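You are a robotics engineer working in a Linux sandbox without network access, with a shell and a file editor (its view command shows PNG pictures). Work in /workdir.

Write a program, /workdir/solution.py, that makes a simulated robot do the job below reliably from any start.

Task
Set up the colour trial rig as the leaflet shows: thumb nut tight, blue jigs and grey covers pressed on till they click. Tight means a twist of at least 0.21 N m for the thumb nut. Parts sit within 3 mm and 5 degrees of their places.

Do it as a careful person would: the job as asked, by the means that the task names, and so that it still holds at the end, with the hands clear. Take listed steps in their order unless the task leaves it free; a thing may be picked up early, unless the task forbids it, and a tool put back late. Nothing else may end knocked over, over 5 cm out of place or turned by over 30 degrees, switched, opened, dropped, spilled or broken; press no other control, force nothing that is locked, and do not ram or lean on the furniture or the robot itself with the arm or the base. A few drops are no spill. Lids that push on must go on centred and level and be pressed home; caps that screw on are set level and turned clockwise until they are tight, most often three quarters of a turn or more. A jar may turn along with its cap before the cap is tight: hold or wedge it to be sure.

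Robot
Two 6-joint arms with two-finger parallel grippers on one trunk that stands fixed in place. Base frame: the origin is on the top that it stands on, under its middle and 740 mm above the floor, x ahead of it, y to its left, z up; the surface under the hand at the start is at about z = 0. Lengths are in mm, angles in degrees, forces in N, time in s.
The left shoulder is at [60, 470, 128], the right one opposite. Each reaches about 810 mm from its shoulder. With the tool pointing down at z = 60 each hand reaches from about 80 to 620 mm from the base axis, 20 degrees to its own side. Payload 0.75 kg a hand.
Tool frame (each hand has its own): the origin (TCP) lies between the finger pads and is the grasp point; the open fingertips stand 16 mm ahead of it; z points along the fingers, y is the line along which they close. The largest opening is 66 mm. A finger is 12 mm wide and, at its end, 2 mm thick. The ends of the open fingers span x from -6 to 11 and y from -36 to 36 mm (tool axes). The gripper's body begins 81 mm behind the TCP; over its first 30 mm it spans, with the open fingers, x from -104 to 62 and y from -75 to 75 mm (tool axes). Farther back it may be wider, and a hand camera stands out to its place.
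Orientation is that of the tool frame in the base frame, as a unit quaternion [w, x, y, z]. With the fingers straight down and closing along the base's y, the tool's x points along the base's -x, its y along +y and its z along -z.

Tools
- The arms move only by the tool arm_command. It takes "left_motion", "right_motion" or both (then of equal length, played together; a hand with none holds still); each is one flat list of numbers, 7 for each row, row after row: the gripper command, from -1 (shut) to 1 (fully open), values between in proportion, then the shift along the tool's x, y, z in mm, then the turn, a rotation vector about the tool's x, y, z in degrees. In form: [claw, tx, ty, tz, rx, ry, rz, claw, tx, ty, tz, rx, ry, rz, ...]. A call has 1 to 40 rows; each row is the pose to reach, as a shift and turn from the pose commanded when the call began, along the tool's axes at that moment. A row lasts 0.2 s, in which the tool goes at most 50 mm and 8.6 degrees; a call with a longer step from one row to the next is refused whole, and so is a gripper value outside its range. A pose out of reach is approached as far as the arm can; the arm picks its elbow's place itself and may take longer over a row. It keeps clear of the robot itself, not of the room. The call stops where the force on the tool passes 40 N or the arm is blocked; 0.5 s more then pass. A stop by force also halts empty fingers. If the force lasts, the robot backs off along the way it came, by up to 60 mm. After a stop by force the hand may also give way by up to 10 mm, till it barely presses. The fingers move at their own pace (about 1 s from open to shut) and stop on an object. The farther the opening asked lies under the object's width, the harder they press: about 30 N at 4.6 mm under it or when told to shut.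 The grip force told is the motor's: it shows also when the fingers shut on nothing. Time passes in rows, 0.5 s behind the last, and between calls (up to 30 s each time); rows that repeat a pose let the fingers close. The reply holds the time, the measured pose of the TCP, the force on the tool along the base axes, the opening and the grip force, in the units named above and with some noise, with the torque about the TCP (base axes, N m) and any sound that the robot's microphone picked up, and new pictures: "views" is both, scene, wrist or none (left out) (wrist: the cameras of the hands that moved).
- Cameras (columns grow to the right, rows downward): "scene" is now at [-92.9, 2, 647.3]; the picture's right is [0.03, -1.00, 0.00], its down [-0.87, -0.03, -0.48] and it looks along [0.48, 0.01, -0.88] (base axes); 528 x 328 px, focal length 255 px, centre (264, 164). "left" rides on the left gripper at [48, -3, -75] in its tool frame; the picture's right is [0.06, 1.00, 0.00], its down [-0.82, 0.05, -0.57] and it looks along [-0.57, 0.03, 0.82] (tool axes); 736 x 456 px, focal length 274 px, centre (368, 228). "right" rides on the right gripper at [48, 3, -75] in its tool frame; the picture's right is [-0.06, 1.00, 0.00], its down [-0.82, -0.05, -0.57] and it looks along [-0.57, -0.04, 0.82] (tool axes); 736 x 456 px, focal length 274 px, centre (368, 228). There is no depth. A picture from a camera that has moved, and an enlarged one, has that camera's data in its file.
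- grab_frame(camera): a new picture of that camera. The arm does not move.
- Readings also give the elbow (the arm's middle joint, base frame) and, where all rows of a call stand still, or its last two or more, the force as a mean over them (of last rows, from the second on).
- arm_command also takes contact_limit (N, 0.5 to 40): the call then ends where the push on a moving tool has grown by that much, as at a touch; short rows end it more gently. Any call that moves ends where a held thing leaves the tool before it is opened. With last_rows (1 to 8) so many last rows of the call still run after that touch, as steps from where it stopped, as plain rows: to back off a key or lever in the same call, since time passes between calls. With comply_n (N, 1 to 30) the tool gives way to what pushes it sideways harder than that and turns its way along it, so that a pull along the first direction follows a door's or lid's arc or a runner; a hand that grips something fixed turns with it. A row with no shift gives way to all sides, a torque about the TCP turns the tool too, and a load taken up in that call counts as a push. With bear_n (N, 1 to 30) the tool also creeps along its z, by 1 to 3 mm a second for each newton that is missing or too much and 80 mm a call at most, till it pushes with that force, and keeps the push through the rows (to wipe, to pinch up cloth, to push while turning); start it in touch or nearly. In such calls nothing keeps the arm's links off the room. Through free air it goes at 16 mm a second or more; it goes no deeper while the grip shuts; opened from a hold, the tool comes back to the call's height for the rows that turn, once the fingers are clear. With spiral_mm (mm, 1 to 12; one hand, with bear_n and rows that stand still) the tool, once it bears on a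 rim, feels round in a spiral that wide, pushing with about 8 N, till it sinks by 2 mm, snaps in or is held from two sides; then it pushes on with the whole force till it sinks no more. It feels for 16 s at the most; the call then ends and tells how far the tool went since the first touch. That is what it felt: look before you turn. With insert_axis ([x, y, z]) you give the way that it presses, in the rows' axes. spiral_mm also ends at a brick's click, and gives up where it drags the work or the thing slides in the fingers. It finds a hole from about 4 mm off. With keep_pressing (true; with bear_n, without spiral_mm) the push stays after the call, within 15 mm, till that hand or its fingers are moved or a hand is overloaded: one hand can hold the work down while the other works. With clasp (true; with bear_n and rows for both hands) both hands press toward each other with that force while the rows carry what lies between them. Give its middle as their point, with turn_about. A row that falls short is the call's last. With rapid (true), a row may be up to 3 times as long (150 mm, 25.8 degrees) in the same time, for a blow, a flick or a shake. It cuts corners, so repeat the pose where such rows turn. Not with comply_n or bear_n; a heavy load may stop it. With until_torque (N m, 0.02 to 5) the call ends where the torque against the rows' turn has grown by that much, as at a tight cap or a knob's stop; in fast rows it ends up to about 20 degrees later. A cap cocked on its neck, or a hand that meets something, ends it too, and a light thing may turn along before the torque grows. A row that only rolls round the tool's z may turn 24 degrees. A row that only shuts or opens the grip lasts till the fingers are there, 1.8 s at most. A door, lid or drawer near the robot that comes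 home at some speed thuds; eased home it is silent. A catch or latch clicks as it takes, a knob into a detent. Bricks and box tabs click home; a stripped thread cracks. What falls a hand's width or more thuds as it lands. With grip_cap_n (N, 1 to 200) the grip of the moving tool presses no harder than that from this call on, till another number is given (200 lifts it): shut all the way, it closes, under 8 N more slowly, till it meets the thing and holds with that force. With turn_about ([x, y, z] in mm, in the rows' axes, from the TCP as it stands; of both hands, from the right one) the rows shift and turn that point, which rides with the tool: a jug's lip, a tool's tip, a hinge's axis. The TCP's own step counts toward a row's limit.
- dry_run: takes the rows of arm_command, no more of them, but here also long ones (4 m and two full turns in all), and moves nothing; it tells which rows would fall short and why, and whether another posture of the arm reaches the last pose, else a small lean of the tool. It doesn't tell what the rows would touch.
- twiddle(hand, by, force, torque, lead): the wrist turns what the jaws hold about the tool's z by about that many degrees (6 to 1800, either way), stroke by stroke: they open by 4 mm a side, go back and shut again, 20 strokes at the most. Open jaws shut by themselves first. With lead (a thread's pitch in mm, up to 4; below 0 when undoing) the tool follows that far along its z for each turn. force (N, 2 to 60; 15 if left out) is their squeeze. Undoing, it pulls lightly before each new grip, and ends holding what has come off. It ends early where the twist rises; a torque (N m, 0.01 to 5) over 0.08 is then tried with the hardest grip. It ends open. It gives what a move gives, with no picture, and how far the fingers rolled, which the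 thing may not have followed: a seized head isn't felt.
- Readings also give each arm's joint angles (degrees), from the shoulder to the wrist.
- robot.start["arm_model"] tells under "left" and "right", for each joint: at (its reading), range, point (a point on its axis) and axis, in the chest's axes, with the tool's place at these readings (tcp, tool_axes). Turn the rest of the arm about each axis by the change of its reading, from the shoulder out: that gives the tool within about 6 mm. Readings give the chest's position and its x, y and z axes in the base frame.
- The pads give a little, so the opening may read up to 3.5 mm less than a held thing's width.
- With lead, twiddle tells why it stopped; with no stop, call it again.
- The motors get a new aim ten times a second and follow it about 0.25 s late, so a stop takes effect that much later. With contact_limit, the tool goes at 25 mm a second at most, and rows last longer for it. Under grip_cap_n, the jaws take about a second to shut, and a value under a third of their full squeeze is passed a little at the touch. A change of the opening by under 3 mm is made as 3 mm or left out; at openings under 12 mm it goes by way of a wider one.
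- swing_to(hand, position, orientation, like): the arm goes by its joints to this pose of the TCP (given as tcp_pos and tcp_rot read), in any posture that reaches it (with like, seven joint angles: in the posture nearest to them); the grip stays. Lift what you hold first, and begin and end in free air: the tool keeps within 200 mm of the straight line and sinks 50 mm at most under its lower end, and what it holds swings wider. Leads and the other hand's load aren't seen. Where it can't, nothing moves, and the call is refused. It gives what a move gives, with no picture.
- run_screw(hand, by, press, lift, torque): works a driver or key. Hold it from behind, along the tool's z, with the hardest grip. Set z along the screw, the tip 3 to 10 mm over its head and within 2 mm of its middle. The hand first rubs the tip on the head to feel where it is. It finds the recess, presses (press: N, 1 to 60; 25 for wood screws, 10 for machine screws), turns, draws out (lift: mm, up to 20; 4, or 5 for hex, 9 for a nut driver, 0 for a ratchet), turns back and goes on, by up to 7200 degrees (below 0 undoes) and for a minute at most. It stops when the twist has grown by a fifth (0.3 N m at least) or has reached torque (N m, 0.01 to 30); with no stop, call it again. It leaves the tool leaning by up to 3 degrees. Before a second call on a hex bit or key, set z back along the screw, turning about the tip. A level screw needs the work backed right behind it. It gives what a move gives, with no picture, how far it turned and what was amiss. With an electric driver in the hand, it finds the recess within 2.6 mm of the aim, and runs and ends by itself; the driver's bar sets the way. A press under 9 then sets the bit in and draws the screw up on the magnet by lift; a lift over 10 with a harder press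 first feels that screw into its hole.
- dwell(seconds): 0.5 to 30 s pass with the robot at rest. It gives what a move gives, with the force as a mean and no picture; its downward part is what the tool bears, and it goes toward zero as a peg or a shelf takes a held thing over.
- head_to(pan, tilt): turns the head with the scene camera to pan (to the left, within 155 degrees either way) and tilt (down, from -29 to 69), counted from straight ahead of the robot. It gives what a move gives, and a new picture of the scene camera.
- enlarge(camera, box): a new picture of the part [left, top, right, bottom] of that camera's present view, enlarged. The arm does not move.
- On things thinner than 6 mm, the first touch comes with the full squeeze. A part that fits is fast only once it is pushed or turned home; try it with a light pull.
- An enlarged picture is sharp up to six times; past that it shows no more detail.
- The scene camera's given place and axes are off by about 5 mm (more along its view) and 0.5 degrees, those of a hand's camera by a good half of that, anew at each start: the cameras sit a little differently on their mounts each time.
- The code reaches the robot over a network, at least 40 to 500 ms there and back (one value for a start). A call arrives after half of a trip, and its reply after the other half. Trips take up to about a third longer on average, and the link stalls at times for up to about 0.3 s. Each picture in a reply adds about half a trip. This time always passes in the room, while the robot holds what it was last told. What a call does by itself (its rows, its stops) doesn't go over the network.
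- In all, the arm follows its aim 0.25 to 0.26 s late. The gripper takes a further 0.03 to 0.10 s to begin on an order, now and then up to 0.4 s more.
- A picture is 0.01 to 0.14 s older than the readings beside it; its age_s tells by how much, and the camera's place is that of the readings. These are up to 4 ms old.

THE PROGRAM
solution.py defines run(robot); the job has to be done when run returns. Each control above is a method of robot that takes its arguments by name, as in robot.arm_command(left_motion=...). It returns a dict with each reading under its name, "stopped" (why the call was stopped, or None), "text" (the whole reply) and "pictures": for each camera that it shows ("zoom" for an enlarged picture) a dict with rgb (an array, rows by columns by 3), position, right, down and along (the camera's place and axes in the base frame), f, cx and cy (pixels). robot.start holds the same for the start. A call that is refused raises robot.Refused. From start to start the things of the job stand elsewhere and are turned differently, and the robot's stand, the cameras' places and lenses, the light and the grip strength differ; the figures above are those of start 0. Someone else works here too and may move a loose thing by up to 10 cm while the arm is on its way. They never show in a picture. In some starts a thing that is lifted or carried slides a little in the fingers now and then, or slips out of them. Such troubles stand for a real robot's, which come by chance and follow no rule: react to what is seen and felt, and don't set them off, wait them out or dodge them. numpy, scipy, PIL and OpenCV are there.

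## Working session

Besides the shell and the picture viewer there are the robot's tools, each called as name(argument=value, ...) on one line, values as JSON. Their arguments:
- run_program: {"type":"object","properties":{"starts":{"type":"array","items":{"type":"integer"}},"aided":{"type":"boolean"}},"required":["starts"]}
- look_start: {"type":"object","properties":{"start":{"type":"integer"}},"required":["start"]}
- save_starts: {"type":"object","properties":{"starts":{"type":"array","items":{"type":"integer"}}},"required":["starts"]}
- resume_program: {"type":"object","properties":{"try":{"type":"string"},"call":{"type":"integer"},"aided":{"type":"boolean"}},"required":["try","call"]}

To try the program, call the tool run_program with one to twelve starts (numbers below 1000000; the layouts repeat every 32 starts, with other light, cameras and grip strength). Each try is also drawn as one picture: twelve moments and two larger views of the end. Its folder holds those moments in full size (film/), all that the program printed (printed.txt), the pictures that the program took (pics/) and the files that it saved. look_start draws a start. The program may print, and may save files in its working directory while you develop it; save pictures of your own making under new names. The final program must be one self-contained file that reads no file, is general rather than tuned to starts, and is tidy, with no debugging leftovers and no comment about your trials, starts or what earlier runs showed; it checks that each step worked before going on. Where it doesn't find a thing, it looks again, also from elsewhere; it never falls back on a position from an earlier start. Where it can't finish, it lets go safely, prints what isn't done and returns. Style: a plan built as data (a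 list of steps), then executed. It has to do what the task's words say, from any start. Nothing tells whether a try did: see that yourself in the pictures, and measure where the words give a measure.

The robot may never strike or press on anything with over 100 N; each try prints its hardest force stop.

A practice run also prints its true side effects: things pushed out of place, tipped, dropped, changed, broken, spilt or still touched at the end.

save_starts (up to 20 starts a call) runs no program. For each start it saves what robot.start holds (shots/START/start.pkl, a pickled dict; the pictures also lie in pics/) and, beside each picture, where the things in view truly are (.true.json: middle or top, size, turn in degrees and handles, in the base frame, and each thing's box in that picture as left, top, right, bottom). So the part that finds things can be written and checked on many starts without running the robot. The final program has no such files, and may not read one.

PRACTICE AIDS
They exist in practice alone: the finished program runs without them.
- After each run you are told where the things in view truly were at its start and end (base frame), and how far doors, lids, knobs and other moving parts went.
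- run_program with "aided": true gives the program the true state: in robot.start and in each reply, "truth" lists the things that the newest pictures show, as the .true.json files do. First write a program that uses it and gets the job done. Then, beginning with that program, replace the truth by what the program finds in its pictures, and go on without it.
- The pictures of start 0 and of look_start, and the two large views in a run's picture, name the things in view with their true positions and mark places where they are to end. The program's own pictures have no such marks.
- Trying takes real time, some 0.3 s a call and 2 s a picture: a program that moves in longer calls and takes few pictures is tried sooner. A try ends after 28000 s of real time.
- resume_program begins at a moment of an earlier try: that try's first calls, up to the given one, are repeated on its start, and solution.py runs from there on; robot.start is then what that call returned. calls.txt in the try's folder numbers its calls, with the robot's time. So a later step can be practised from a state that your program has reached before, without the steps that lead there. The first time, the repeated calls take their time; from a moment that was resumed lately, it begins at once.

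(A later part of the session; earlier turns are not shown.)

```bash
cd /workdir; cat src/a_geometry.py src/b_shapes.py src/c_parts.py
```

```text
import collections
import contextlib
import functools
import itertools

import cv2
import numpy as np
from scipy import ndimage
from scipy.optimize import least_squares
from scipy.spatial import ConvexHull, cKDTree
from scipy.spatial.transform import Rotation

# --------------------------------------------------------------------------
# Rigid transforms (4 x 4, mm and degrees)
# --------------------------------------------------------------------------

UP = np.array([0.0, 0.0, 1.0])


def pose(R=None, p=(0, 0, 0)):
    T = np.eye(4)
    if R is not None:
        T[:3, :3] = R
    T[:3, 3] = p
    return T


def shift(x=0.0, y=0.0, z=0.0):
    return pose(None, (x, y, z))


def _turn(degrees, i, j):
    c, s = np.cos(np.radians(degrees)), np.sin(np.radians(degrees))
    T = np.eye(4)
    T[i, i], T[i, j], T[j, i], T[j, j] = c, -s, s, c
    return T


def rx(degrees):
    return _turn(degrees, 1, 2)


def ry(degrees):
    return _turn(degrees, 2, 0)


def rz(degrees):
    return _turn(degrees, 0, 1)


def inv(T):
    return pose(T[:3, :3].T, -T[:3, :3].T @ T[:3, 3])


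def apply(T, points):
    return np.asarray(points, float) @ T[:3, :3].T + T[:3, 3]


def from_twist(v):
    """A shift v[:3] and a rotation vector v[3:] as a transform."""
    return pose(cv2.Rodrigues(np.radians(np.asarray(v[3:], float)))[0], v[:3])


def to_twist(T):
    return np.r_[T[:3, 3], Rotation.from_matrix(T[:3, :3]).as_rotvec(degrees=True)]


def unit(v):
    v = np.asarray(v, float)
    return v / np.maximum(np.linalg.norm(v, axis=-1, keepdims=True), 1e-9)


def wrap(degrees, period=360.0):
    return (degrees + period / 2) % period - period / 2


def heading(v):
    return float(np.degrees(np.arctan2(v[1], v[0])))


def angle_between(a, b):
    return float(np.degrees(np.arccos(np.clip(unit(a) @ unit(b), -1, 1))))


def swing(a, b):
    """The smallest rotation that takes direction a to direction b."""
    return from_twist(np.r_[0, 0, 0, unit(np.cross(a, b)) * angle_between(a, b)])


def about(point, T):
    """The transform T, carried out about a point."""
    return shift(*point) @ T @ shift(*-np.asarray(point, float))


DOWN = ry(180)

# --------------------------------------------------------------------------
# Shapes: unions of convex solids, with the curves that show on them
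# --------------------------------------------------------------------------


class Solid:
    """A convex body. Its tag names its material."""

    def __init__(self, points, tag):
        hull = ConvexHull(points)
        self.points = np.asarray(points, float)[hull.vertices]
        self.planes = np.unique(np.round(hull.equations, 5), axis=0)
        self.facets, self.normals = hull.points[hull.simplices], hull.equations[:, :3]
        self.low, self.high = self.points.min(0), self.points.max(0)
        self.centre = (self.low + self.high) / 2
        self.radius = np.linalg.norm(self.points - self.centre, axis=1).max()
        self.tag = tag

    def gap(self, points, reach):
        """How far the nearest of the points lies outside the body (reach at the most)."""
        near = points[np.all((points > self.low - reach) & (points < self.high + reach), axis=1)]
        return (near @ self.planes[:, :3].T + self.planes[:, 3]).max(1).min(initial=reach)

    def surface(self, spacing):
        """Points spread over the body's faces, with their normals."""
        samples = []
        for facet, normal in zip(self.facets, self.normals):
            n = int(np.linalg.norm(facet - np.roll(facet, 1, 0), axis=1).max() / spacing * 1.5) + 1
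            a, b = np.triu_indices(n + 1)
            samples.append(np.c_[np.c_[a, b - a, n - b] @ facet / n, np.tile(normal, (len(a), 1))])
        samples = np.random.default_rng(0).permutation(np.vstack(samples))
        return samples[np.unique(np.floor(samples[:, :3] / spacing), axis=0, return_index=True)[1]]

    def entry(self, eye, rays):
        """How far along each unit ray the body begins (inf where it is missed)."""
        out = np.full(len(rays), np.inf)
        to_centre = self.centre - eye
        near = to_centre @ to_centre - (rays @ to_centre) ** 2 < self.radius ** 2
        if near.any():
            slope = rays[near] @ self.planes[:, :3].T
            slope[np.abs(slope) < 1e-9] = 1e-9
            t = -(self.planes[:, :3] @ eye + self.planes[:, 3]) / slope
            first = np.where(slope < 0, t, 0).max(1)
            last = np.where(slope > 0, t, np.inf).min(1)
            out[near] = np.where(first < last, first, np.inf)
        return out


class Shape:
    def __init__(self, solids, curves=(), spacing=3.0):
        self.solids, self.curves, self.spacing = list(solids), list(curves), spacing
        self.points = np.vstack([s.points for s in self.solids] + self.curves)
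        self.centre = (self.points.min(0) + self.points.max(0)) / 2
        self.radius = np.linalg.norm(self.points - self.centre, axis=1).max()
        self.round = np.hypot(*self.points[:, :2].T).max() < 1.001 * np.abs(self.points[:, :2]).max(0).min()

    def gap(self, points, reach):
        return min(s.gap(points, reach) for s in self.solids) if len(points) else reach

    def cloud(self):
        return np.vstack([s.surface(self.spacing)[:, :3] for s in self.solids])

    def entry(self, T, eye, rays):
        """Distance to the shape at pose T along world rays, and the solid that is met."""
        eye, rays = apply(inv(T), eye), rays @ T[:3, :3]
        t = np.array([s.entry(eye, rays) for s in self.solids] + [np.full(len(rays), np.inf)])
        return t.min(0), t.argmin(0)


def joined(members):
    """One shape from (shape, pose) pairs."""
    return Shape([Solid(apply(T, s.points), s.tag) for shape, T in members for s in shape.solids],
                 [apply(T, curve) for shape, T in members for curve in shape.curves])


def ring(radius, z, at=(0, 0), n=32):
    a = np.arange(n) * 2 * np.pi / n
    return np.c_[at[0] + radius * np.cos(a), at[1] + radius * np.sin(a), np.full(n, float(z))]


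def turned(profile, tag, at=(0, 0), n=32):
    """A convex body of revolution from (radius, height) pairs."""
    return Solid(np.vstack([ring(r, z, at, n) for r, z in profile]), tag)


def corners(x, y, z):
    return np.array([(a, b, c) for a in x for b in y for c in z], float)


def box(x, y, z, tag):
    return Solid(corners(x, y, z), tag)


def circle(radius, z, at=(0, 0), n=32):
    return ring(radius, z, at, n)[np.r_[:n, 0]]


def bevelled(x, y, height, bevel, tag):
    a, b, inner = x - bevel, y - bevel, (bevel, height - bevel)
    return Solid(np.vstack([corners((-x, x), (-b, b), inner), corners((-a, a), (-y, y), inner),
                            corners((-a, a), (-b, b), (0, height))]), tag)


def arch(x, radius, z):
    """A half circle across y that bulges upward from height z."""
    a = np.radians(np.arange(0, 181, 18))
    return np.c_[np.full(len(a), float(x)), radius * np.cos(a), z + radius * np.sin(a)]
# --------------------------------------------------------------------------
# The hand and the things of the job
# --------------------------------------------------------------------------

FINGERTIP, PAD_MIDDLE = 16.3, 2.2
PINS = [(a * 42.43, b * 42.43) for b in (1, -1) for a in (1, -1)]
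BOTH = (1, -1)


def finger_points(opening):
    sections = [((-2.3, 7.6), (0, 1.8), FINGERTIP), ((-11, 12.6), (0, 12.4), -8),
                ((-21, 19), (4, 26), -35), ((-27, 26), (8, 32), -75)]
    points = np.vstack([corners(x, y, [z]) for x, y, z in sections]) + (0, opening / 2, 0)
    return points, points * (1, -1, 1)


FINGER = Solid(finger_points(0)[0], "hand")
PALM = Shape([box((-28, 28), (-75, 75), (-100, -75), "hand"), box((20, 62), (-22, 22), (-105, -66), "hand"),
              box((-104, -20), (-23, 23), (-128, -83), "hand"), box((-42, 42), (-42, 42), (-235, -100), "hand")])


LIMB = Shape([box((-45, 45), (-45, 45), (0, 330), "hand")])


def trunk_shape():
    """The head's pole and the stands of the arms."""
    solids = [turned([(52, 0), (52, 20), (44, 60)], "hand"),
              Solid(np.vstack([ring(24, 60), ring(24, 520, (-110, 0))]), "hand")]
    for y in (470, -470):
        solids += [turned([(r, 0), (r, top)], "hand", (60, y)) for r, top in ((112, 12), (77, 80), (52, 170))]
        solids.append(box((-130, 0), (y - 50, y + 50), (0, 80), "hand"))
    return Shape(solids, spacing=9)


TRUNK = trunk_shape()


def base_shape():
    posts = [(72, 0), (-72, 0), (0, 72), (0, -72)]
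    solids = [bevelled(84.8, 84.8, 30, 2.6, "base"), turned([(5, 30), (5, 55)], "steel", n=16),
              turned([(4, 55), (4, 91), (3, 92)], "steel", n=16)]
    solids += [box((-11.8, 11.8), (side * 84.8, side * 107), (0, 3.7), "base") for side in BOTH]
    solids += [turned([(3.7, 30), (3.7, 51), (2.7, 52)], "steel", at, 16) for at in PINS]
    solids += [turned([(5, 30), (5, 55)], "steel", at, 16) for at in posts]
    return Shape(solids, [circle(5, 55, at, 16) for at in posts], 5)


def rack_shape():
    pins = [turned([(3.3, 10), (3.3, 34), (2.3, 35)], "steel", (0, 52 * k), 12) for k in (-1.5, -0.5, 0.5, 1.5)]
    return Shape([bevelled(30, 99.5, 10, 2, "black")] + pins, spacing=4)


def tyre(radius):
    return turned([(radius - 1.4, 0), (radius, 1.4), (radius, 10.5), (radius - 1.4, 11.9)], "black")


def spindle_shape():
    return Shape([tyre(24), turned([(19.9, 11.9), (19.9, 12)], "steel"),
                  turned([(9, 12), (9, 48), (6.3, 50.7)], "steel", n=24),
                  turned([(3.4, 50.7), (3.4, 80), (2.4, 81)], "steel", n=16)])


def jig_shape():
    """The stem runs along z and the head along x; the head's long wall is on the +y side."""
    neck = [corners((-4.8, 4.8), (-3, 3), [40.6]), corners((-6, 6), (5.9, 8.9), [63.2]),
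            corners((-7.7, 7.7), (6, 10), [67.3])]
    wall = [corners((-26.6, 26.6), (8, 10), [67.3]), corners((-32.8, 32.8), (8, 9.2), (69.8, 81)),
            corners((-28.6, 28.6), (8, 10), (69.8, 90.2))]
    solids = [turned([(6.15, 0), (6.15, 40.6)], "stem", n=16), Solid(np.vstack(neck[:2]), "jig"),
              Solid(np.vstack(neck[1:]), "jig"), Solid(np.vstack(wall), "jig")]
    for side in BOTH:
        barrel = [arch(8, 10, 90), arch(28.6, 10, 90), arch(32.9, 7.9, 90),
                  corners((8, 28.6), (-10, 10), [81]), corners([32.8], (-9, 9), [81])]
        solids.append(Solid(np.vstack(barrel) * (side, 1, 1), "jig"))
    return Shape(solids)


def cover_shape():
    """Standing on its four feet, with its length along x."""
    profile = ((31, 10.8), (31, 12.6), (34, 11.8), (35.7, 10.5), (35.7, 9.5))
    crown = np.array([arch(side * x, radius, 18.7) for side in BOTH for x, radius in profile])
    wall = np.vstack([corners((-31, 31), (10.8, 12.6), (2.9, 18.7)), corners((-35.7, 35.7), (9.6, 11.4), (2.9, 18.7))])
    foot = np.vstack([corners((20.5, 31), (10.8, 12.6), (2.9, 5)), corners((26, 32.4), (10.8, 12.6), [0]),
                      corners([35.7], (9.6, 11.4), (3, 5))])
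    return Shape([Solid(crown[:, k:k + 3].reshape(-1, 3), "cover") for k in range(0, 10, 2)]
                 + [Solid(wall * (1, side, 1), "cover") for side in BOTH]
                 + [Solid(foot * (end, side, 1), "cover") for end in BOTH for side in BOTH])


class Grasp:
    """A tool pose in a thing's frame: a point of the thing lies between the pads, depth behind their tips.
    A rough grasp is only for moving the thing about on the table."""

    def __init__(self, point, turn, depth, width, cost=0.0, rough=False):
        self.T = shift(*point) @ turn @ DOWN @ shift(-PAD_MIDDLE, 0, depth - FINGERTIP)
        self.width, self.cost, self.rough = width, cost, rough


def from_above(height, depth, width, yaws=(0,), leans=(0, 10, -10, 20, -20, 30, -30, -40), along=0.0, rough=False):
    return [Grasp((along, 0, height), rz(yaw) @ ry(lean), depth - abs(lean) / 20, width, abs(lean) / 12, rough)
            for yaw in yaws for lean in leans]


def from_side(height, depth, width):
    """Grasps of a round thing that has fallen over."""
    return ([Grasp((0, 0, height), ry(way * lean), depth, width, 4, True) for lean in (80, 95, 110, 125) for way in BOTH]
            + from_above(height, depth + 2.5, width, leans=(40, 48, -48, 56, -56, 64, -64), rough=True))


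def across_channel(edge, centre, radius, slant, depth, places, leans):
    """Grasps of a channel on its side, between the upper wall's edge (y, z) and the round back (z, radius).
    The tool slants toward the back; slanting the other way, it takes the lower wall's edge."""
    side, a = np.sign(edge[0]), np.radians(slant)
    width = radius + abs(edge[0] * np.sin(a)) + (centre - edge[1]) * np.cos(a)
    y, z = (0, centre) + (radius - width / 2) * np.array([-side * np.sin(a), np.cos(a)])
    return [Grasp((along, y, z), rx(side * (slant - 90)) @ rz(yaw) @ ry(lean), depth - abs(lean) / 10, width,
                  abs(2 - abs(slant) / 15) + abs(lean) / 10 + abs(along) / 10, True)
            for along in places for yaw in (0, 180) for lean in leans]


def toppled(tilt, shape):
    """The shape lying on the table, tipped about its x."""
    T = rx(tilt) @ shift(*-shape.centre)
    return shift(z=-apply(T, shape.points)[:, 2].min()) @ T


class Kind:
    """tilts are the ways it can lie on a table, the handiest first; turns are the yaws that leave it the same."""

    def __init__(self, name, shape, colour, count=1, grasps=(), tilts=(0,), turns=range(0, 360, 15), usual=(0,)):
        self.name, self.shape, self.colour, self.count = name, shape, colour, count
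        self.grasps, self.tilts, self.turns, self.usual = grasps, tilts, turns, usual

    def lie(self, T):
        """The tilt that a thing at pose T is nearest to."""
        return min(self.tilts, key=lambda tilt: min(angle_between((T @ rz(yaw))[2, :3], rx(tilt)[2, :3])
                                                    for yaw in self.turns))

    def is_usual(self, T):
        return self.lie(T) in self.usual + self.tilts[:1]


BASE = Kind("base", base_shape(), "base", turns=(0, 180))
RACK = Kind("rack", rack_shape(), "black", turns=(0, 180))
LEAFLET = Kind("leaflet", Shape([Solid(np.vstack([corners((0, 190), (-210, 210), [0]),
                                                  corners([150], (-210, 210), [260])]), "paper")], spacing=10),
               "paper", turns=(0,))
WHEEL = Kind("drive wheel", Shape([tyre(35.6), turned([(30.9, 11.9), (30.9, 12)], "red"),
                                   turned([(12, 12), (12, 24.1)], "red")], [circle(5.4, 24.1)]),
             "red", 1, from_above(19.5, 5, 24) + from_side(19.5, 2.5, 24)
             + [Grasp((way * 26, 0, 6), rx(180) @ ry(way * lean), 3, 57, 4, True) for lean in (40, 48) for way in BOTH],
             (0, 90, 180))
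SPINDLE = Kind("wheel spindle", spindle_shape(), "steel", 4,
               from_above(35, 10, 18) + from_side(35, 5.5, 18), (0, 106.6))
SHIELD = Kind("spray shield", Shape([box((-80, 80), (-80, 80), (0, 2.3), "white"),
                                     turned([(13.9, 2.3), (13.9, 18.6)], "white")],
                                    [circle(4.6, 18.6)] + [circle(10.5, 2.3, at) for at in PINS], 4),
              "white", 1, from_above(11.5, 6.5, 27.8, range(0, 90, 15)), turns=(0, 90, 180, 270))
NUT = Kind("thumb nut", Shape([turned([(13, 0), (14.4, 2), (14.4, 15.2)], "brass")], [circle(4.4, 15.2), circle(14.35, 15.2)]),
           "brass", 1, from_above(8.5, 5.5, 29.6) + from_side(7.6, 3.5, 29.6), (0, 90))
CONE = Kind("drip cone", Shape([turned([(18.9, 0), (18.9, 2), (13, 9)], "yellow"),
                                turned([(13, 9), (13, 20)], "yellow")], [circle(9.5, 20), circle(9.5, 0)]),
            "yellow", 4, from_above(15.5, 5, 26) + from_side(15.5, 3.5, 26)
            + [Grasp((0, 0, 1), rx(180) @ ry(lean), 3.5, 37.8, 4, True) for lean in (30, -30, 42, -42)], (0, 108, 180))
JIG = Kind("trial jig", jig_shape(), "jig", 4,
           [Grasp((0, 0, at), rz(yaw) @ ry(-lean), 3.5, 12.3, abs(lean - 50) / 10 + abs(at - 29) / 6)
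            for at in (29, 34, 22) for lean in (50, 56, 63, 70) for yaw in (90, -90)]
           + [Grasp((0, 0, at), rz(yaw) @ ry(way * lean), 3.5, 12.3, 1 + abs(lean - 90) / 12 + abs(at - 34) / 6, True)
              for at in (34, 22, 10) for lean in (90, 72, 108, 125) for yaw in (90, -90) for way in BOTH]
           + [g for edge in ((10, 67.3), (-10, 81)) for slant, depth in ((0, 5), (20, 3))
              for g in across_channel(edge, 90, 10, slant, depth, (19, -19), (0, 25, -25))],
           (87.4, -86.8), (0,), (87.4, -86.8))
COVER = Kind("primed cover", cover_shape(), "cover", 4, from_above(19, 6, 25.2)
             + [g for slant in (30, 8) for g in across_channel((12.6, 2.9), 18.7, 12.6, slant, 2, [0], [0])]
             + [g for slant, depth in ((15, 5.5), (0, 10.4))
                for g in across_channel((12.6, 2.9), 18.7, 12.6, slant, depth, (0, 13, -13), (0, 20, -20, 35, -35))]
             + [g for slant in (2, -35, -50) for g in across_channel((12.6, 2.9), 18.7, 12.6, slant, 3.5, [0], (0, 20, -20))]
             + [Grasp((0, 0, 12), rx(180) @ rz(yaw) @ ry(lean), 5, 25.2, 4, True) for yaw in (0, 180) for lean in (0, 20, -20)],
             (0, 90, 112, 135, 157, 180), (0, 180), (90,))
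FIXTURES = (BASE, LEAFLET, RACK)
PARTS = (WHEEL, SPINDLE, SHIELD, NUT, CONE, JIG, COVER)
```

```bash
cd /workdir; cat src/d_vision.py src/h_survey.py
```

```text
# --------------------------------------------------------------------------
# Pictures, and fitting shapes to their edges
# --------------------------------------------------------------------------


def camera_pose(picture):
    axes = np.c_[picture["right"], picture["down"], picture["along"]]
    return pose(Rotation.from_matrix(axes).as_matrix(), picture["position"])


class View:
    """A picture with the pose T of its camera; screens are (shape, pose) pairs that hide things."""

    def __init__(self, picture, T):
        self.rgb = np.ascontiguousarray(picture["rgb"][..., :3])
        self.f, self.c = float(picture["f"]), np.array([picture["cx"], picture["cy"]], float)
        self.size = np.array(self.rgb.shape[1::-1])
        self.T = T
        self.blocked = np.zeros(self.rgb.shape[:2], bool)
        self.screens = []
        self.smooth = cv2.GaussianBlur(self.rgb.astype(np.float32), (0, 0), 0.8)
        self.level = cv2.GaussianBlur(self.smooth.mean(2), (0, 0), 6) + 20

    @property
    def eye(self):
        return self.T[:3, 3]

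    def project(self, points):
        q = (np.asarray(points, float) - self.eye) @ self.T[:3, :3]
        return self.c + self.f * q[..., :2] / np.maximum(q[..., 2:], 1.0)

    def depth(self, points):
        return (np.asarray(points, float) - self.eye) @ self.T[:3, 2]

    def rays(self, pixels):
        d = (np.asarray(pixels, float) - self.c) / self.f
        return unit(np.concatenate([d, np.ones_like(d[..., :1])], -1) @ self.T[:3, :3].T)

    def on_level(self, pixels, z):
        d = self.rays(pixels)
        return self.eye + d * ((z - self.eye[2]) / np.minimum(d[..., 2:], -1e-3))

    def shows(self, pixels, border=2):
        ok = np.all((pixels > border) & (pixels < self.size - border), -1)
        i = np.clip(pixels, 0, self.size - 1).astype(int)
        return ok & ~self.blocked[i[..., 1], i[..., 0]]

    def sample(self, image, pixels):
        p = np.asarray(pixels, np.float32) - 0.5
        grid = p.reshape(-1, p.shape[-2], 2) if p.ndim > 2 else p[None]
        out = cv2.remap(image, grid, None, cv2.INTER_LINEAR, borderMode=cv2.BORDER_REPLICATE)
        return out.reshape(p.shape[:-1] + image.shape[2:])


def colour_of(rgb):
    """Logarithmic brightness, red over green and blue over green."""
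    r, g, b = cv2.split(np.log(cv2.GaussianBlur(rgb.astype(np.float32), (0, 0), 0.8) + 14))
    return cv2.merge([(r + g + b) / 3, r - g, b - g])


def outline(shape, T, view, spacing, others=()):
    """Points of the shape's visible edges (its own frame), their normals in the picture,
    and the materials on their inner and outer sides."""
    eye = apply(inv(T), view.eye)
    loops = []
    for solid in shape.solids:
        world = apply(T, solid.points)
        if view.depth(world).min() > 8:
            order = cv2.convexHull(view.project(world).astype(np.float32), returnPoints=False)[:, 0]
            loops.append((solid.points[np.r_[order, order[0]]], solid))
    loops += [(curve, None) for curve in shape.curves if view.depth(apply(T, curve)).min() > 8]
    points, normals, owners = [], [], []
    for line, solid in loops:
        uv = view.project(apply(T, line))
        run = np.r_[0, np.cumsum(np.linalg.norm(np.diff(uv, axis=0), axis=1))]
        at = np.arange(spacing / 2, min(run[-1], 4000), spacing)
        k = np.clip(np.searchsorted(run, at) - 1, 0, len(line) - 2)
        part = ((at - run[k]) / np.maximum(run[k + 1] - run[k], 1e-9))[:, None]
        along = unit(uv[k + 1] - uv[k])
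        points.append(line[k] * (1 - part) + line[k + 1] * part)
        normals.append(np.c_[along[:, 1], -along[:, 0]])
        owners += [solid.tag if solid else "curve"] * len(at)
    if not owners:
        return np.zeros((0, 3)), np.zeros((0, 2)), np.zeros(0, str), np.zeros(0, str)
    points, normals, owners = np.vstack(points), np.vstack(normals), np.array(owners)
    uv = view.project(apply(T, points))
    keep = view.shows(uv)
    points, normals, owners, uv = points[keep], normals[keep], owners[keep], uv[keep]
    distance = np.linalg.norm(points - eye, axis=1)
    beside = view.rays(uv + normals * (0.25 * view.f / distance)[:, None])
    reach, met = shape.entry(T, view.eye, beside)
    behind = np.where(np.isfinite(reach), np.array([s.tag for s in shape.solids] + [""])[met], "")
    seam = (reach < distance + 1.5) & (behind == owners)
    keep = (reach > distance - 1.5) & ~seam
    for other, place in list(others) + view.screens:
        keep &= other.entry(place, view.eye, beside)[0] > distance - 1.5
    return points[keep], normals[keep], owners[keep], behind[keep]


CONTRAST = np.array([[1 / 3, 2, 0], [1 / 3, -2, -2], [1 / 3, 0, 2]], np.float32)


def edge_profiles(view, uv, normals, reach):
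    """The colour step at each pixel along the normals, from -reach to reach."""
    steps = np.arange(-reach - 1, reach + 2)
    pixels = uv[:, None] + steps[None, :, None] * normals[:, None]
    colours = view.sample(view.smooth, pixels) @ CONTRAST
    clear = view.shows(pixels, 1)
    gain = (clear[:, 2:] & clear[:, :-2]) / view.sample(view.level, pixels[:, 1:-1])
    return (colours[:, 2:] - colours[:, :-2]) * gain[..., None]


def nearest_edges(strength, spread):
    """For each profile the offset and strength of its likeliest edge."""
    reach = strength.shape[1] // 2
    offsets = np.arange(1 - reach, reach)
    left, mid, right = strength[:, :-2], strength[:, 1:-1], strength[:, 2:]
    merit = np.where((mid >= left) & (mid > right), mid / (mid + 0.25), 0) * np.exp(-0.5 * (offsets / spread) ** 2)
    k = merit.argmax(1)
    rows = np.arange(len(k))
    a, b, c = left[rows, k], mid[rows, k], right[rows, k]
    fine = np.clip(0.5 * (a - c) / np.minimum(a - 2 * b + c, -1e-6), -0.5, 0.5)
    return offsets[k] + fine, np.where(merit[rows, k] > 0, b, 0)


def pixel_jacobian(view, world, normals, frame):
    """How far edge points move along their normals for a twist (mm, degrees) given in a frame."""
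    q = (world - view.eye) @ view.T[:3, :3]
    g = np.c_[normals, -(normals * q[:, :2]).sum(1) / q[:, 2]] * (view.f / q[:, 2:])
    g = g @ view.T[:3, :3].T @ frame[:3, :3]
    return np.c_[g, np.radians(np.cross(apply(inv(frame), world), g))]


class Fit:
    """A pose found in pictures: support is the share of its outline that lies on edges."""

    def __init__(self, T, support, count, information):
        self.T, self.support, self.count, self.information = T, support, count, information


def fit(shape, start, views, sigma, reaches=(10, 6, 4, 3, 3), others=(), frame=None):
    """Refines a pose. sigma bounds the shift and turn away from the start, in a frame or else at the shape's middle."""
    frame = shift(*apply(start, shape.centre)) if frame is None else frame
    own = inv(frame) @ start
    to_frame = np.kron(np.eye(2), own[:3, :3])
    to_frame[:3, 3:] = np.radians(np.cross(own[:3, 3], own[:3, :3].T)).T
    stiffness = to_frame.T @ np.diag(1 / np.square(sigma)) @ to_frame + np.diag([0] * 5 + [1e4 * shape.round])
    T, information, hits = start, np.zeros((6, 6)), np.zeros(0)
    for reach in reaches:
        rows, gaps, weights = [], [], []
        for view in views:
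            points, normals, inner, outer = outline(shape, T, view, 4.0, others)
            if len(points) == 0:
                continue
            world = apply(T, points)
            steps = edge_profiles(view, view.project(world), normals, reach)
            gap, strength = nearest_edges(np.linalg.norm(steps, axis=2), 0.6 * reach)
            rows.append(pixel_jacobian(view, world, normals, T))
            gaps.append(gap)
            weights.append(np.clip((strength - 0.03) / 0.12, 0, 1))
        if not rows:
            return Fit(T, 0.0, 0, np.zeros((6, 6)))
        J, gap, weight = np.vstack(rows), np.concatenate(gaps), np.concatenate(weights)
        away, step = to_twist(inv(start) @ T), np.zeros(6)
        for scale in np.geomspace(0.6 * reach, max(0.15 * reach, 0.6), 6):
            w = weight / (1 + ((gap - J @ step) / scale) ** 2) ** 2
            information = J.T @ (J * w[:, None]) / 2
            step = np.linalg.solve(information + stiffness, J.T @ (w * gap) / 2 - stiffness @ away)
        T = T @ from_twist(step)
        hits = weight * (np.abs(gap - J @ step) < 1.3)
    return Fit(T, float(hits.mean()), len(hits), information)


def best_offset(shape, T, view, reach, others=()):
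    """The shift in pixels that lays the shape's outline best on the picture's edges."""
    points, normals, _, _ = outline(shape, T, view, 5.0, others)
    if len(points) < 10:
        return np.zeros(2)
    uv = view.project(apply(T, points))
    steps = np.clip(np.linalg.norm(edge_profiles(view, uv, normals, int(1.5 * reach) + 1), axis=2), 0, 0.25)
    steps = ndimage.gaussian_filter1d(steps, 1.5, axis=1)
    grid = np.mgrid[-reach:reach + 1, -reach:reach + 1].reshape(2, -1).T
    k = np.rint(grid @ normals.T).astype(int) + steps.shape[1] // 2
    return grid[steps[np.arange(len(uv)), k].sum(1).argmax()].astype(float)


def slid(shape, T, view, mm, others=()):
    """The pose shifted on its level, by up to about so many mm, to where its outline lies best on the edges."""
    middle = apply(T, shape.centre)
    reach = int(np.clip(mm * view.f / np.linalg.norm(middle - view.eye), 4, 30))
    pixel = view.project(middle) + best_offset(shape, T, view, reach, others)
    return shift(*(view.on_level(pixel, middle[2]) - middle)) @ T


# --------------------------------------------------------------------------
# Finding things: a picture is laid flat on the table and matched by colour
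# --------------------------------------------------------------------------

CELL = 2.0
GRID = np.stack(np.meshgrid(np.arange(-60, 780, CELL), np.arange(-900, 760, CELL), [0.0], indexing="ij"), -1)[:, :, 0]
BENCH = (GRID[..., 1] > -740) & (GRID[..., 1] < 560)
FAR_EDGE = 196  # of the table, from the foot of the leaflet
BLACK, ORANGE = (-3, -0.55, 0, 0.35, 0, 0.22), (-1.2, 0.6, 0.2, 0.9, -0.25, 0.45)
PALETTE = {  # ranges of brightness, red over green and blue over green, counted from the table's
    "table": [(-0.9, 0.45, -0.06, 0.035, -0.06, 0.04)],
    "base": [(-1.2, -0.25, -0.2, -0.025, 0.06, 0.24)],
    "paper": [(-0.25, 0.8, 0.07, 0.17, -0.02, 0.075)],
    "white": [(0, 0.8, 0.07, 0.32, -0.02, 0.07)],
    "steel": [(-0.55, 0.8, 0.035, 0.15, 0.025, 0.12)],
    "cover": [(-0.7, 0.7, 0, 0.17, 0.085, 0.2), (-1.1, -0.3, -0.06, 0.17, 0.065, 0.2)],
    "red": [(-1.8, 0.2, 0.8, 2.2, -0.1, 0.35)],
    "yellow": [(-1.6, 0.4, 0.12, 0.55, -2, -0.3)],
    "brass": [(-1.8, -0.2, 0.12, 0.55, -1.3, -0.2)],
    "jig": [(-1.2, 0.4, -0.3, 0.3, 0.24, 0.7), ORANGE],
    "stem": [BLACK, ORANGE],
    "black": [BLACK],
}
ZOOM = 4
TILES = [[132 * i, 41 + 82 * j, 132 * i + 132, 123 + 82 * j] for j in range(3) for i in range(4)]


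def stitched(overview, tiles):
    """One sharp picture from an overview and enlarged parts of it, in the overview's colours."""
    rgb = cv2.resize(overview["rgb"], None, fx=ZOOM, fy=ZOOM, interpolation=cv2.INTER_CUBIC)
    for (left, top, right, bottom), tile in zip(TILES, tiles):
        coarse = overview["rgb"][top:bottom, left:right].astype(np.float32)
        small = cv2.resize(tile["rgb"], coarse.shape[1::-1], interpolation=cv2.INTER_AREA).astype(np.float32)
        ratio = (cv2.GaussianBlur(coarse, (0, 0), 9) + 8) / (cv2.GaussianBlur(small, (0, 0), 9) + 8)
        size = ((right - left) * ZOOM, (bottom - top) * ZOOM)
        sharp = (cv2.resize(tile["rgb"], size, interpolation=cv2.INTER_AREA) + 8.0) * cv2.resize(ratio, size) - 8
        rgb[top * ZOOM:bottom * ZOOM, left * ZOOM:right * ZOOM] = np.clip(sharp, 0, 255)
    return dict(overview, rgb=rgb, **{key: overview[key] * ZOOM for key in ("f", "cx", "cy")})


def grown(mask, mm):
    size = 2 * int(round(mm / CELL)) + 1
    return cv2.dilate(mask.astype(np.uint8), cv2.getStructuringElement(cv2.MORPH_ELLIPSE, (size, size))) > 0


def window(image, corner, size):
    """A part of a map, with zeros where it reaches over the map's edge."""
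    out = np.zeros(size, np.float32)
    low, high = np.clip(corner, 0, image.shape), np.clip(corner + size, 0, image.shape)
    if np.all(high > low):
        a, b = low - corner, high - corner
        out[a[0]:b[0], a[1]:b[1]] = image[low[0]:high[0], low[1]:high[1]]
    return out


class Ground:
    """What a loose thing may lie on: the table, the top of the base, or the shield once it is in place."""

    def __init__(self, things):
        plates = [t for t in things if t.kind is BASE or (t.kind is SHIELD and t.seat)]
        self.plates = [(inv(t.T), t.shape.solids[0].high[0], apply(t.T, t.shape.solids[0].high)[2]) for t in plates]

    def under(self, points, margin):
        """The height of the ground under each point; the plates count as wider by the margin."""
        return np.max([top * (np.abs(apply(back, points)[..., :2]).max(-1) < half + margin)
                       for back, half, top in self.plates] or [np.zeros(np.shape(points)[:-1])], 0)

    def depth(self, points):
        """How far the deepest of some points lies in the ground."""
        return (self.under(points, -3) - points[:, 2]).max()

    def along(self, eye, seed, height):
        """Where on the ground a thing can lie whose middle, of that height, shows in front of a point of the table."""
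        spots = [seed + (eye - seed) * (level + height) / eye[2] - height * UP for level in [0] + [p[2] for p in self.plates]]
        return [spot for spot in spots if self.under(spot, -10) - 1 < spot[2] < self.under(spot, 5) + 1]


class Overhead:
    """A view laid flat on the table: where each material's colour shows, and what is accounted for."""

    def __init__(self, view, known=()):
        self.view, self.ground = view, Ground(known)
        pixels = view.project(GRID)
        self.edge = next((t.T[0, 3] + FAR_EDGE for t in known if t.kind is LEAFLET), 730)
        self.open = view.shows(pixels) & (view.depth(GRID) > 20) & (GRID[..., 0] < self.edge - 4)
        for shape, T in view.screens:
            self.open &= ~grown(self.painted(shape, T) > 0, 6)
        colours = view.sample(colour_of(view.rgb), pixels)
        bare = self.open & BENCH & (GRID[..., 0] > 60)
        for thing in known:
            bare &= self.painted(thing.shape, thing.T) == 0
        colours -= self.table_colour(colours[bare if bare.any() else BENCH])
        self.maps = {tag: np.any([cv2.inRange(colours, r[::2], r[1::2]) for r in ranges], 0) & self.open
                     for tag, ranges in PALETTE.items()}
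        self.odd = self.open & ~self.maps["table"]
        for thing in known:
            self.account_for(thing)

    @staticmethod
    def table_colour(colours):
        """The commonest greenish colour."""
        colours = colours[::max(len(colours) // 3000, 1)]
        green = colours[colours[:, 1] <= np.percentile(colours[:, 1], 70)]
        crowd = cKDTree(green[:, 1:]).query_ball_point(green[:, 1:], 0.02, return_length=True)
        return np.median(green[np.abs(green[:, 1:] - green[crowd.argmax(), 1:]).max(1) < 0.04], 0)

    def cast(self, points):
        """The map cells (row, column) on which points show."""
        eye = self.view.eye
        flat = eye[:2] + (points[..., :2] - eye[:2]) * eye[2] / np.maximum(eye[2] - points[..., 2:], 0.12 * eye[2])
        return (flat - GRID[0, 0, :2]) / CELL

    def painted(self, shape, T, corner=(0, 0), size=GRID.shape[:2]):
        """For each cell the number of the shape's solid that shows there, or 0."""
        image = np.zeros(size, np.uint8)
        eye = apply(inv(T), self.view.eye)
        for k in np.argsort([-np.linalg.norm(s.centre - eye) for s in shape.solids]):
            cells = (self.cast(apply(T, shape.solids[k].points)) - corner)[:, ::-1]
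            hull = cv2.convexHull(cells.astype(np.float32))[:, 0]
            hull -= 0.45 * unit(hull - hull.mean(0))
            cv2.fillConvexPoly(image, np.rint(hull * 16).astype(np.int32), int(k) + 1, shift=4)
        return image

    def account_for(self, thing):
        """Takes a thing's own colours off the maps; what lies on top of it stays."""
        image, tags = self.painted(thing.shape, thing.T), [s.tag for s in thing.shape.solids]
        near = grown(image > 0, 4)
        own = np.zeros_like(near)
        for tag in set(tags):
            own |= self.maps[tag] & grown(np.isin(image, 1 + np.flatnonzero(np.array(tags) == tag)), 4)
        own = near & grown(own, 2) if thing.kind is not LEAFLET else near
        self.maps = {tag: image & ~own for tag, image in self.maps.items()}
        self.odd &= ~own

    def evidence(self, kind):
        """For each of a kind's materials, and for its surroundings, what each cell says for or against it."""
        against = -0.4 * self.odd - self.maps["table"]
        layers = {s.tag: np.where(self.maps[s.tag], 1, against / (2 if s.tag == "steel" else 1)) for s in kind.shape.solids}
        layers["around"] = -0.7 * self.maps[kind.colour]
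        layers["decides"] = self.odd | self.maps["table"]
        return {name: layer.astype(np.float32) for name, layer in layers.items()}

    def match(self, kind, T, reach, evidence):
        """Slides a thing over the map by up to reach. Returns the best score (1 at most) and pose."""
        cells = np.clip(self.cast(apply(T, kind.shape.points)), -20, np.array(GRID.shape[:2]) + 20)
        corner = np.floor(cells.min(0)).astype(int) - 5
        size, slack = np.ceil(cells.max(0)).astype(int) + 6 - corner, int(reach / CELL)
        image, tags = self.painted(kind.shape, T, corner, size), np.array([""] + [s.tag for s in kind.shape.solids])

        def total(name, mask):
            return cv2.matchTemplate(window(evidence[name], corner - slack, size + 2 * slack),
                                     mask.astype(np.float32), cv2.TM_CCORR)

        scores = sum(total(tag, (tags == tag)[image]) for tag in set(tags[1:]))
        scores += total("around", grown(image > 0, 8) & ~grown(image > 0, 2))
        scores /= 0.7 * total("decides", image > 0) + 0.3 * np.count_nonzero(image) + 1
        best = np.unravel_index(scores.argmax(), scores.shape)
        eye, middle = self.view.eye, apply(T, kind.shape.centre)
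        return scores[best], shift(*(np.array(best) - slack) * CELL * (1 - middle[2] / eye[2])) @ T

    def refutes(self, thing):
        """Whether the view shows that a thing is not at its place."""
        image = self.painted(thing.shape, thing.T) > 0
        return np.count_nonzero(image & self.maps["table"]) > 0.25 * np.count_nonzero(image)

    def seeds(self, kind, region):
        """Points of the table on which the kind's colour shows."""
        spread = kind.shape.radius / 4 / CELL
        density = cv2.GaussianBlur((self.maps[kind.colour] & region).astype(np.float32), (0, 0), spread)
        peaks = (density == ndimage.maximum_filter(density, int(2 * spread) * 2 + 1)) & (density > 0.12)
        chosen = []
        for point in GRID[peaks][np.argsort(-density[peaks])][:400]:
            if all(np.linalg.norm(point - other) > 0.6 * kind.shape.radius for other in chosen):
                chosen.append(point)
        return chosen[:30]

    def guesses(self, kind, region, tilts):
        """Likely poses of things of a kind, as (score, pose): a few for each seed and way of lying."""
        evidence, eye, radius, found = self.evidence(kind), self.view.eye, kind.shape.radius, []

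        def best(T, yaws, reach):
            middle = apply(T, kind.shape.centre)
            return max((self.match(kind, about(middle, rz(yaw)) @ T, reach, evidence) for yaw in yaws),
                       key=lambda option: option[0])

        lies = [(tilt, toppled(tilt, kind.shape)) for tilt in tilts]
        starts = [(tilt, shift(*spot) @ T) for seed in self.seeds(kind, region) for tilt, T in lies
                  for spot in self.ground.along(eye, seed, apply(T, kind.shape.centre)[2])]
        for tilt, T in starts:
            step = 2.5 if kind in FIXTURES else 15
            yaws = np.arange(-10, 11, step) if kind in FIXTURES else np.arange(0, 360 / (1 if tilt % 180 else len(kind.turns)), step)
            score, T = best(T, yaws, 0.7 * radius + 8)
            for turn in (0, 180) if kind is COVER and tilt else (0,):
                T = about(apply(T, kind.shape.centre), rz(turn)) @ T
                for _ in range(4 if kind in FIXTURES else 2):
                    score, T = best(T, (0, -step / 3, step / 3) if len(yaws) > 1 else (0,), radius / 6 + 2)
                if score > 0.2 and not any(np.all(np.abs(to_twist(inv(T) @ other)) < 4) for _, other in found):
                    found.append((score, T))
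        return found

    def clutter(self, things):
        """Points on whatever else may stand on the table, as high as its outline in the picture allows."""
        odd = self.odd & ~self.maps["yellow"] & (GRID[..., 0] < self.edge - 20)
        for thing in things:
            odd &= ~grown(self.painted(thing.shape, thing.T) > 0, 24)
        odd = cv2.morphologyEx(odd.astype(np.uint8), cv2.MORPH_OPEN, np.ones((3, 3), np.uint8))
        points, columns = GRID[::3, ::3][odd[::3, ::3] > 0], []
        odd = grown(odd, 4)
        for height in range(0, 170, 8):
            cells = np.rint(self.cast(points + height * UP)).astype(int)
            points = points[odd[tuple(np.clip(cells, 0, np.array(odd.shape) - 1).T)]]
            columns.append(points + (height + 4) * UP)
        return np.vstack(columns)


FLAT, LOOSE = (5, 5, 0.5, 0.4, 0.4, 8), (6, 6, 5, 7, 7, 8)


def nearer(shape, T, eye, height):
    """The pose drawn toward the eye, till it lies so much higher."""
    way = eye - apply(T, shape.centre)
    return shift(*way * height / way[2]) @ T


def lifted(shape, T, eye, ground, supports):
    """The pose drawn toward the eye till the shape no longer sinks into the ground or other things."""
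    for height in range(0, 90, 2):
        there = nearer(shape, T, eye, height)
        points = apply(there, shape.cloud[::4])
        if ground.depth(points) < 1.5 and all(other.gap(apply(inv(place), points), 0) > -3.6 for other, place in supports):
            return there
    return T


def fitted(kind, T, view, things):
    """Fits a guess to the picture's edges: as it would lie on the ground, or else leaning, perhaps on other things."""
    shape, middle, ground = kind.shape, apply(T, kind.shape.centre), Ground(things)
    reach = int(np.clip(7 * view.f / np.linalg.norm(middle - view.eye), 7, 16))
    reaches = (reach, int(0.7 * reach), 5, 4, 3, 3)
    near = [(t.shape, t.T) for t in things if np.linalg.norm(t.middle - middle) < t.shape.radius + shape.radius + 60]
    best = fit(shape, T, [view], FLAT, reaches, near)
    if kind in PARTS and best.support < 0.75:
        best = max(best, fit(shape, slid(shape, T, view, 9, near), [view], FLAT, reaches, near), key=lambda f: f.support)
    free = kind.is_usual(T) and all(other.gap(apply(inv(place) @ T, shape.cloud), 9) > 8 for other, place in near)
    if kind in FIXTURES or best.support > 0.93 or free:
        return best
    for _ in range(2):
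        leaning = fit(shape, lifted(shape, T, view.eye, ground, near), [view], LOOSE, reaches, near)
        T = leaning.T
    depth = ground.depth(apply(T, shape.cloud))
    leaning.T = nearer(shape, T, view.eye, max(depth, 0))
    return leaning if leaning.support > best.support + 0.04 and depth < 3 else best


def find(flat, wanted, known, region=BENCH, upset=(), hints=()):
    """Finds up to wanted[kind] things beside the known ones. Only kinds in upset may lie in unusual ways.
    Shiny things take on the table's colour, so for one that is expected (a hint) a clear outline is enough."""
    view, found = flat.view, []
    queue = [(2, None, thing.kind, thing.T, True) for thing in hints]
    queue += [(0.5 + score / 2, None, kind, T, False) for kind in wanted if wanted[kind]
              for score, T in flat.guesses(kind, region, kind.tilts if kind in upset else kind.usual)]
    evidence = functools.lru_cache(None)(lambda kind, count: flat.evidence(kind))
    while queue:
        queue.sort(key=lambda entry: entry[0])
        merit, rated, kind, T, expected = queue.pop()
        if merit < (0.5 if kind in FIXTURES else 0.6):
            break
        apart = [np.linalg.norm(t.middle - apply(T, kind.shape.centre)) for t in found if t.kind is kind]
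        if len(apart) == wanted[kind] or min(apart, default=np.inf) < 14:
            continue
        if rated == len(found):
            found.append(Thing(kind, T, merit))
            flat.account_for(found[-1])
        elif expected or flat.match(kind, T, 8, evidence(kind, len(found)))[0] > 0.2:
            result = fitted(kind, T, view, known + found)
            score = flat.match(kind, result.T, 2, evidence(kind, len(found)))[0]
            score = max(score, 0.45) if expected and result.support * min(result.count / 50, 1) > 0.7 else score
            if score > 0.2:
                merit = 0.4 * score + 0.6 * result.support - (0 if expected or kind.is_usual(result.T) else 0.04)
                queue.append((merit, len(found), kind, result.T, expected))
    return found
```

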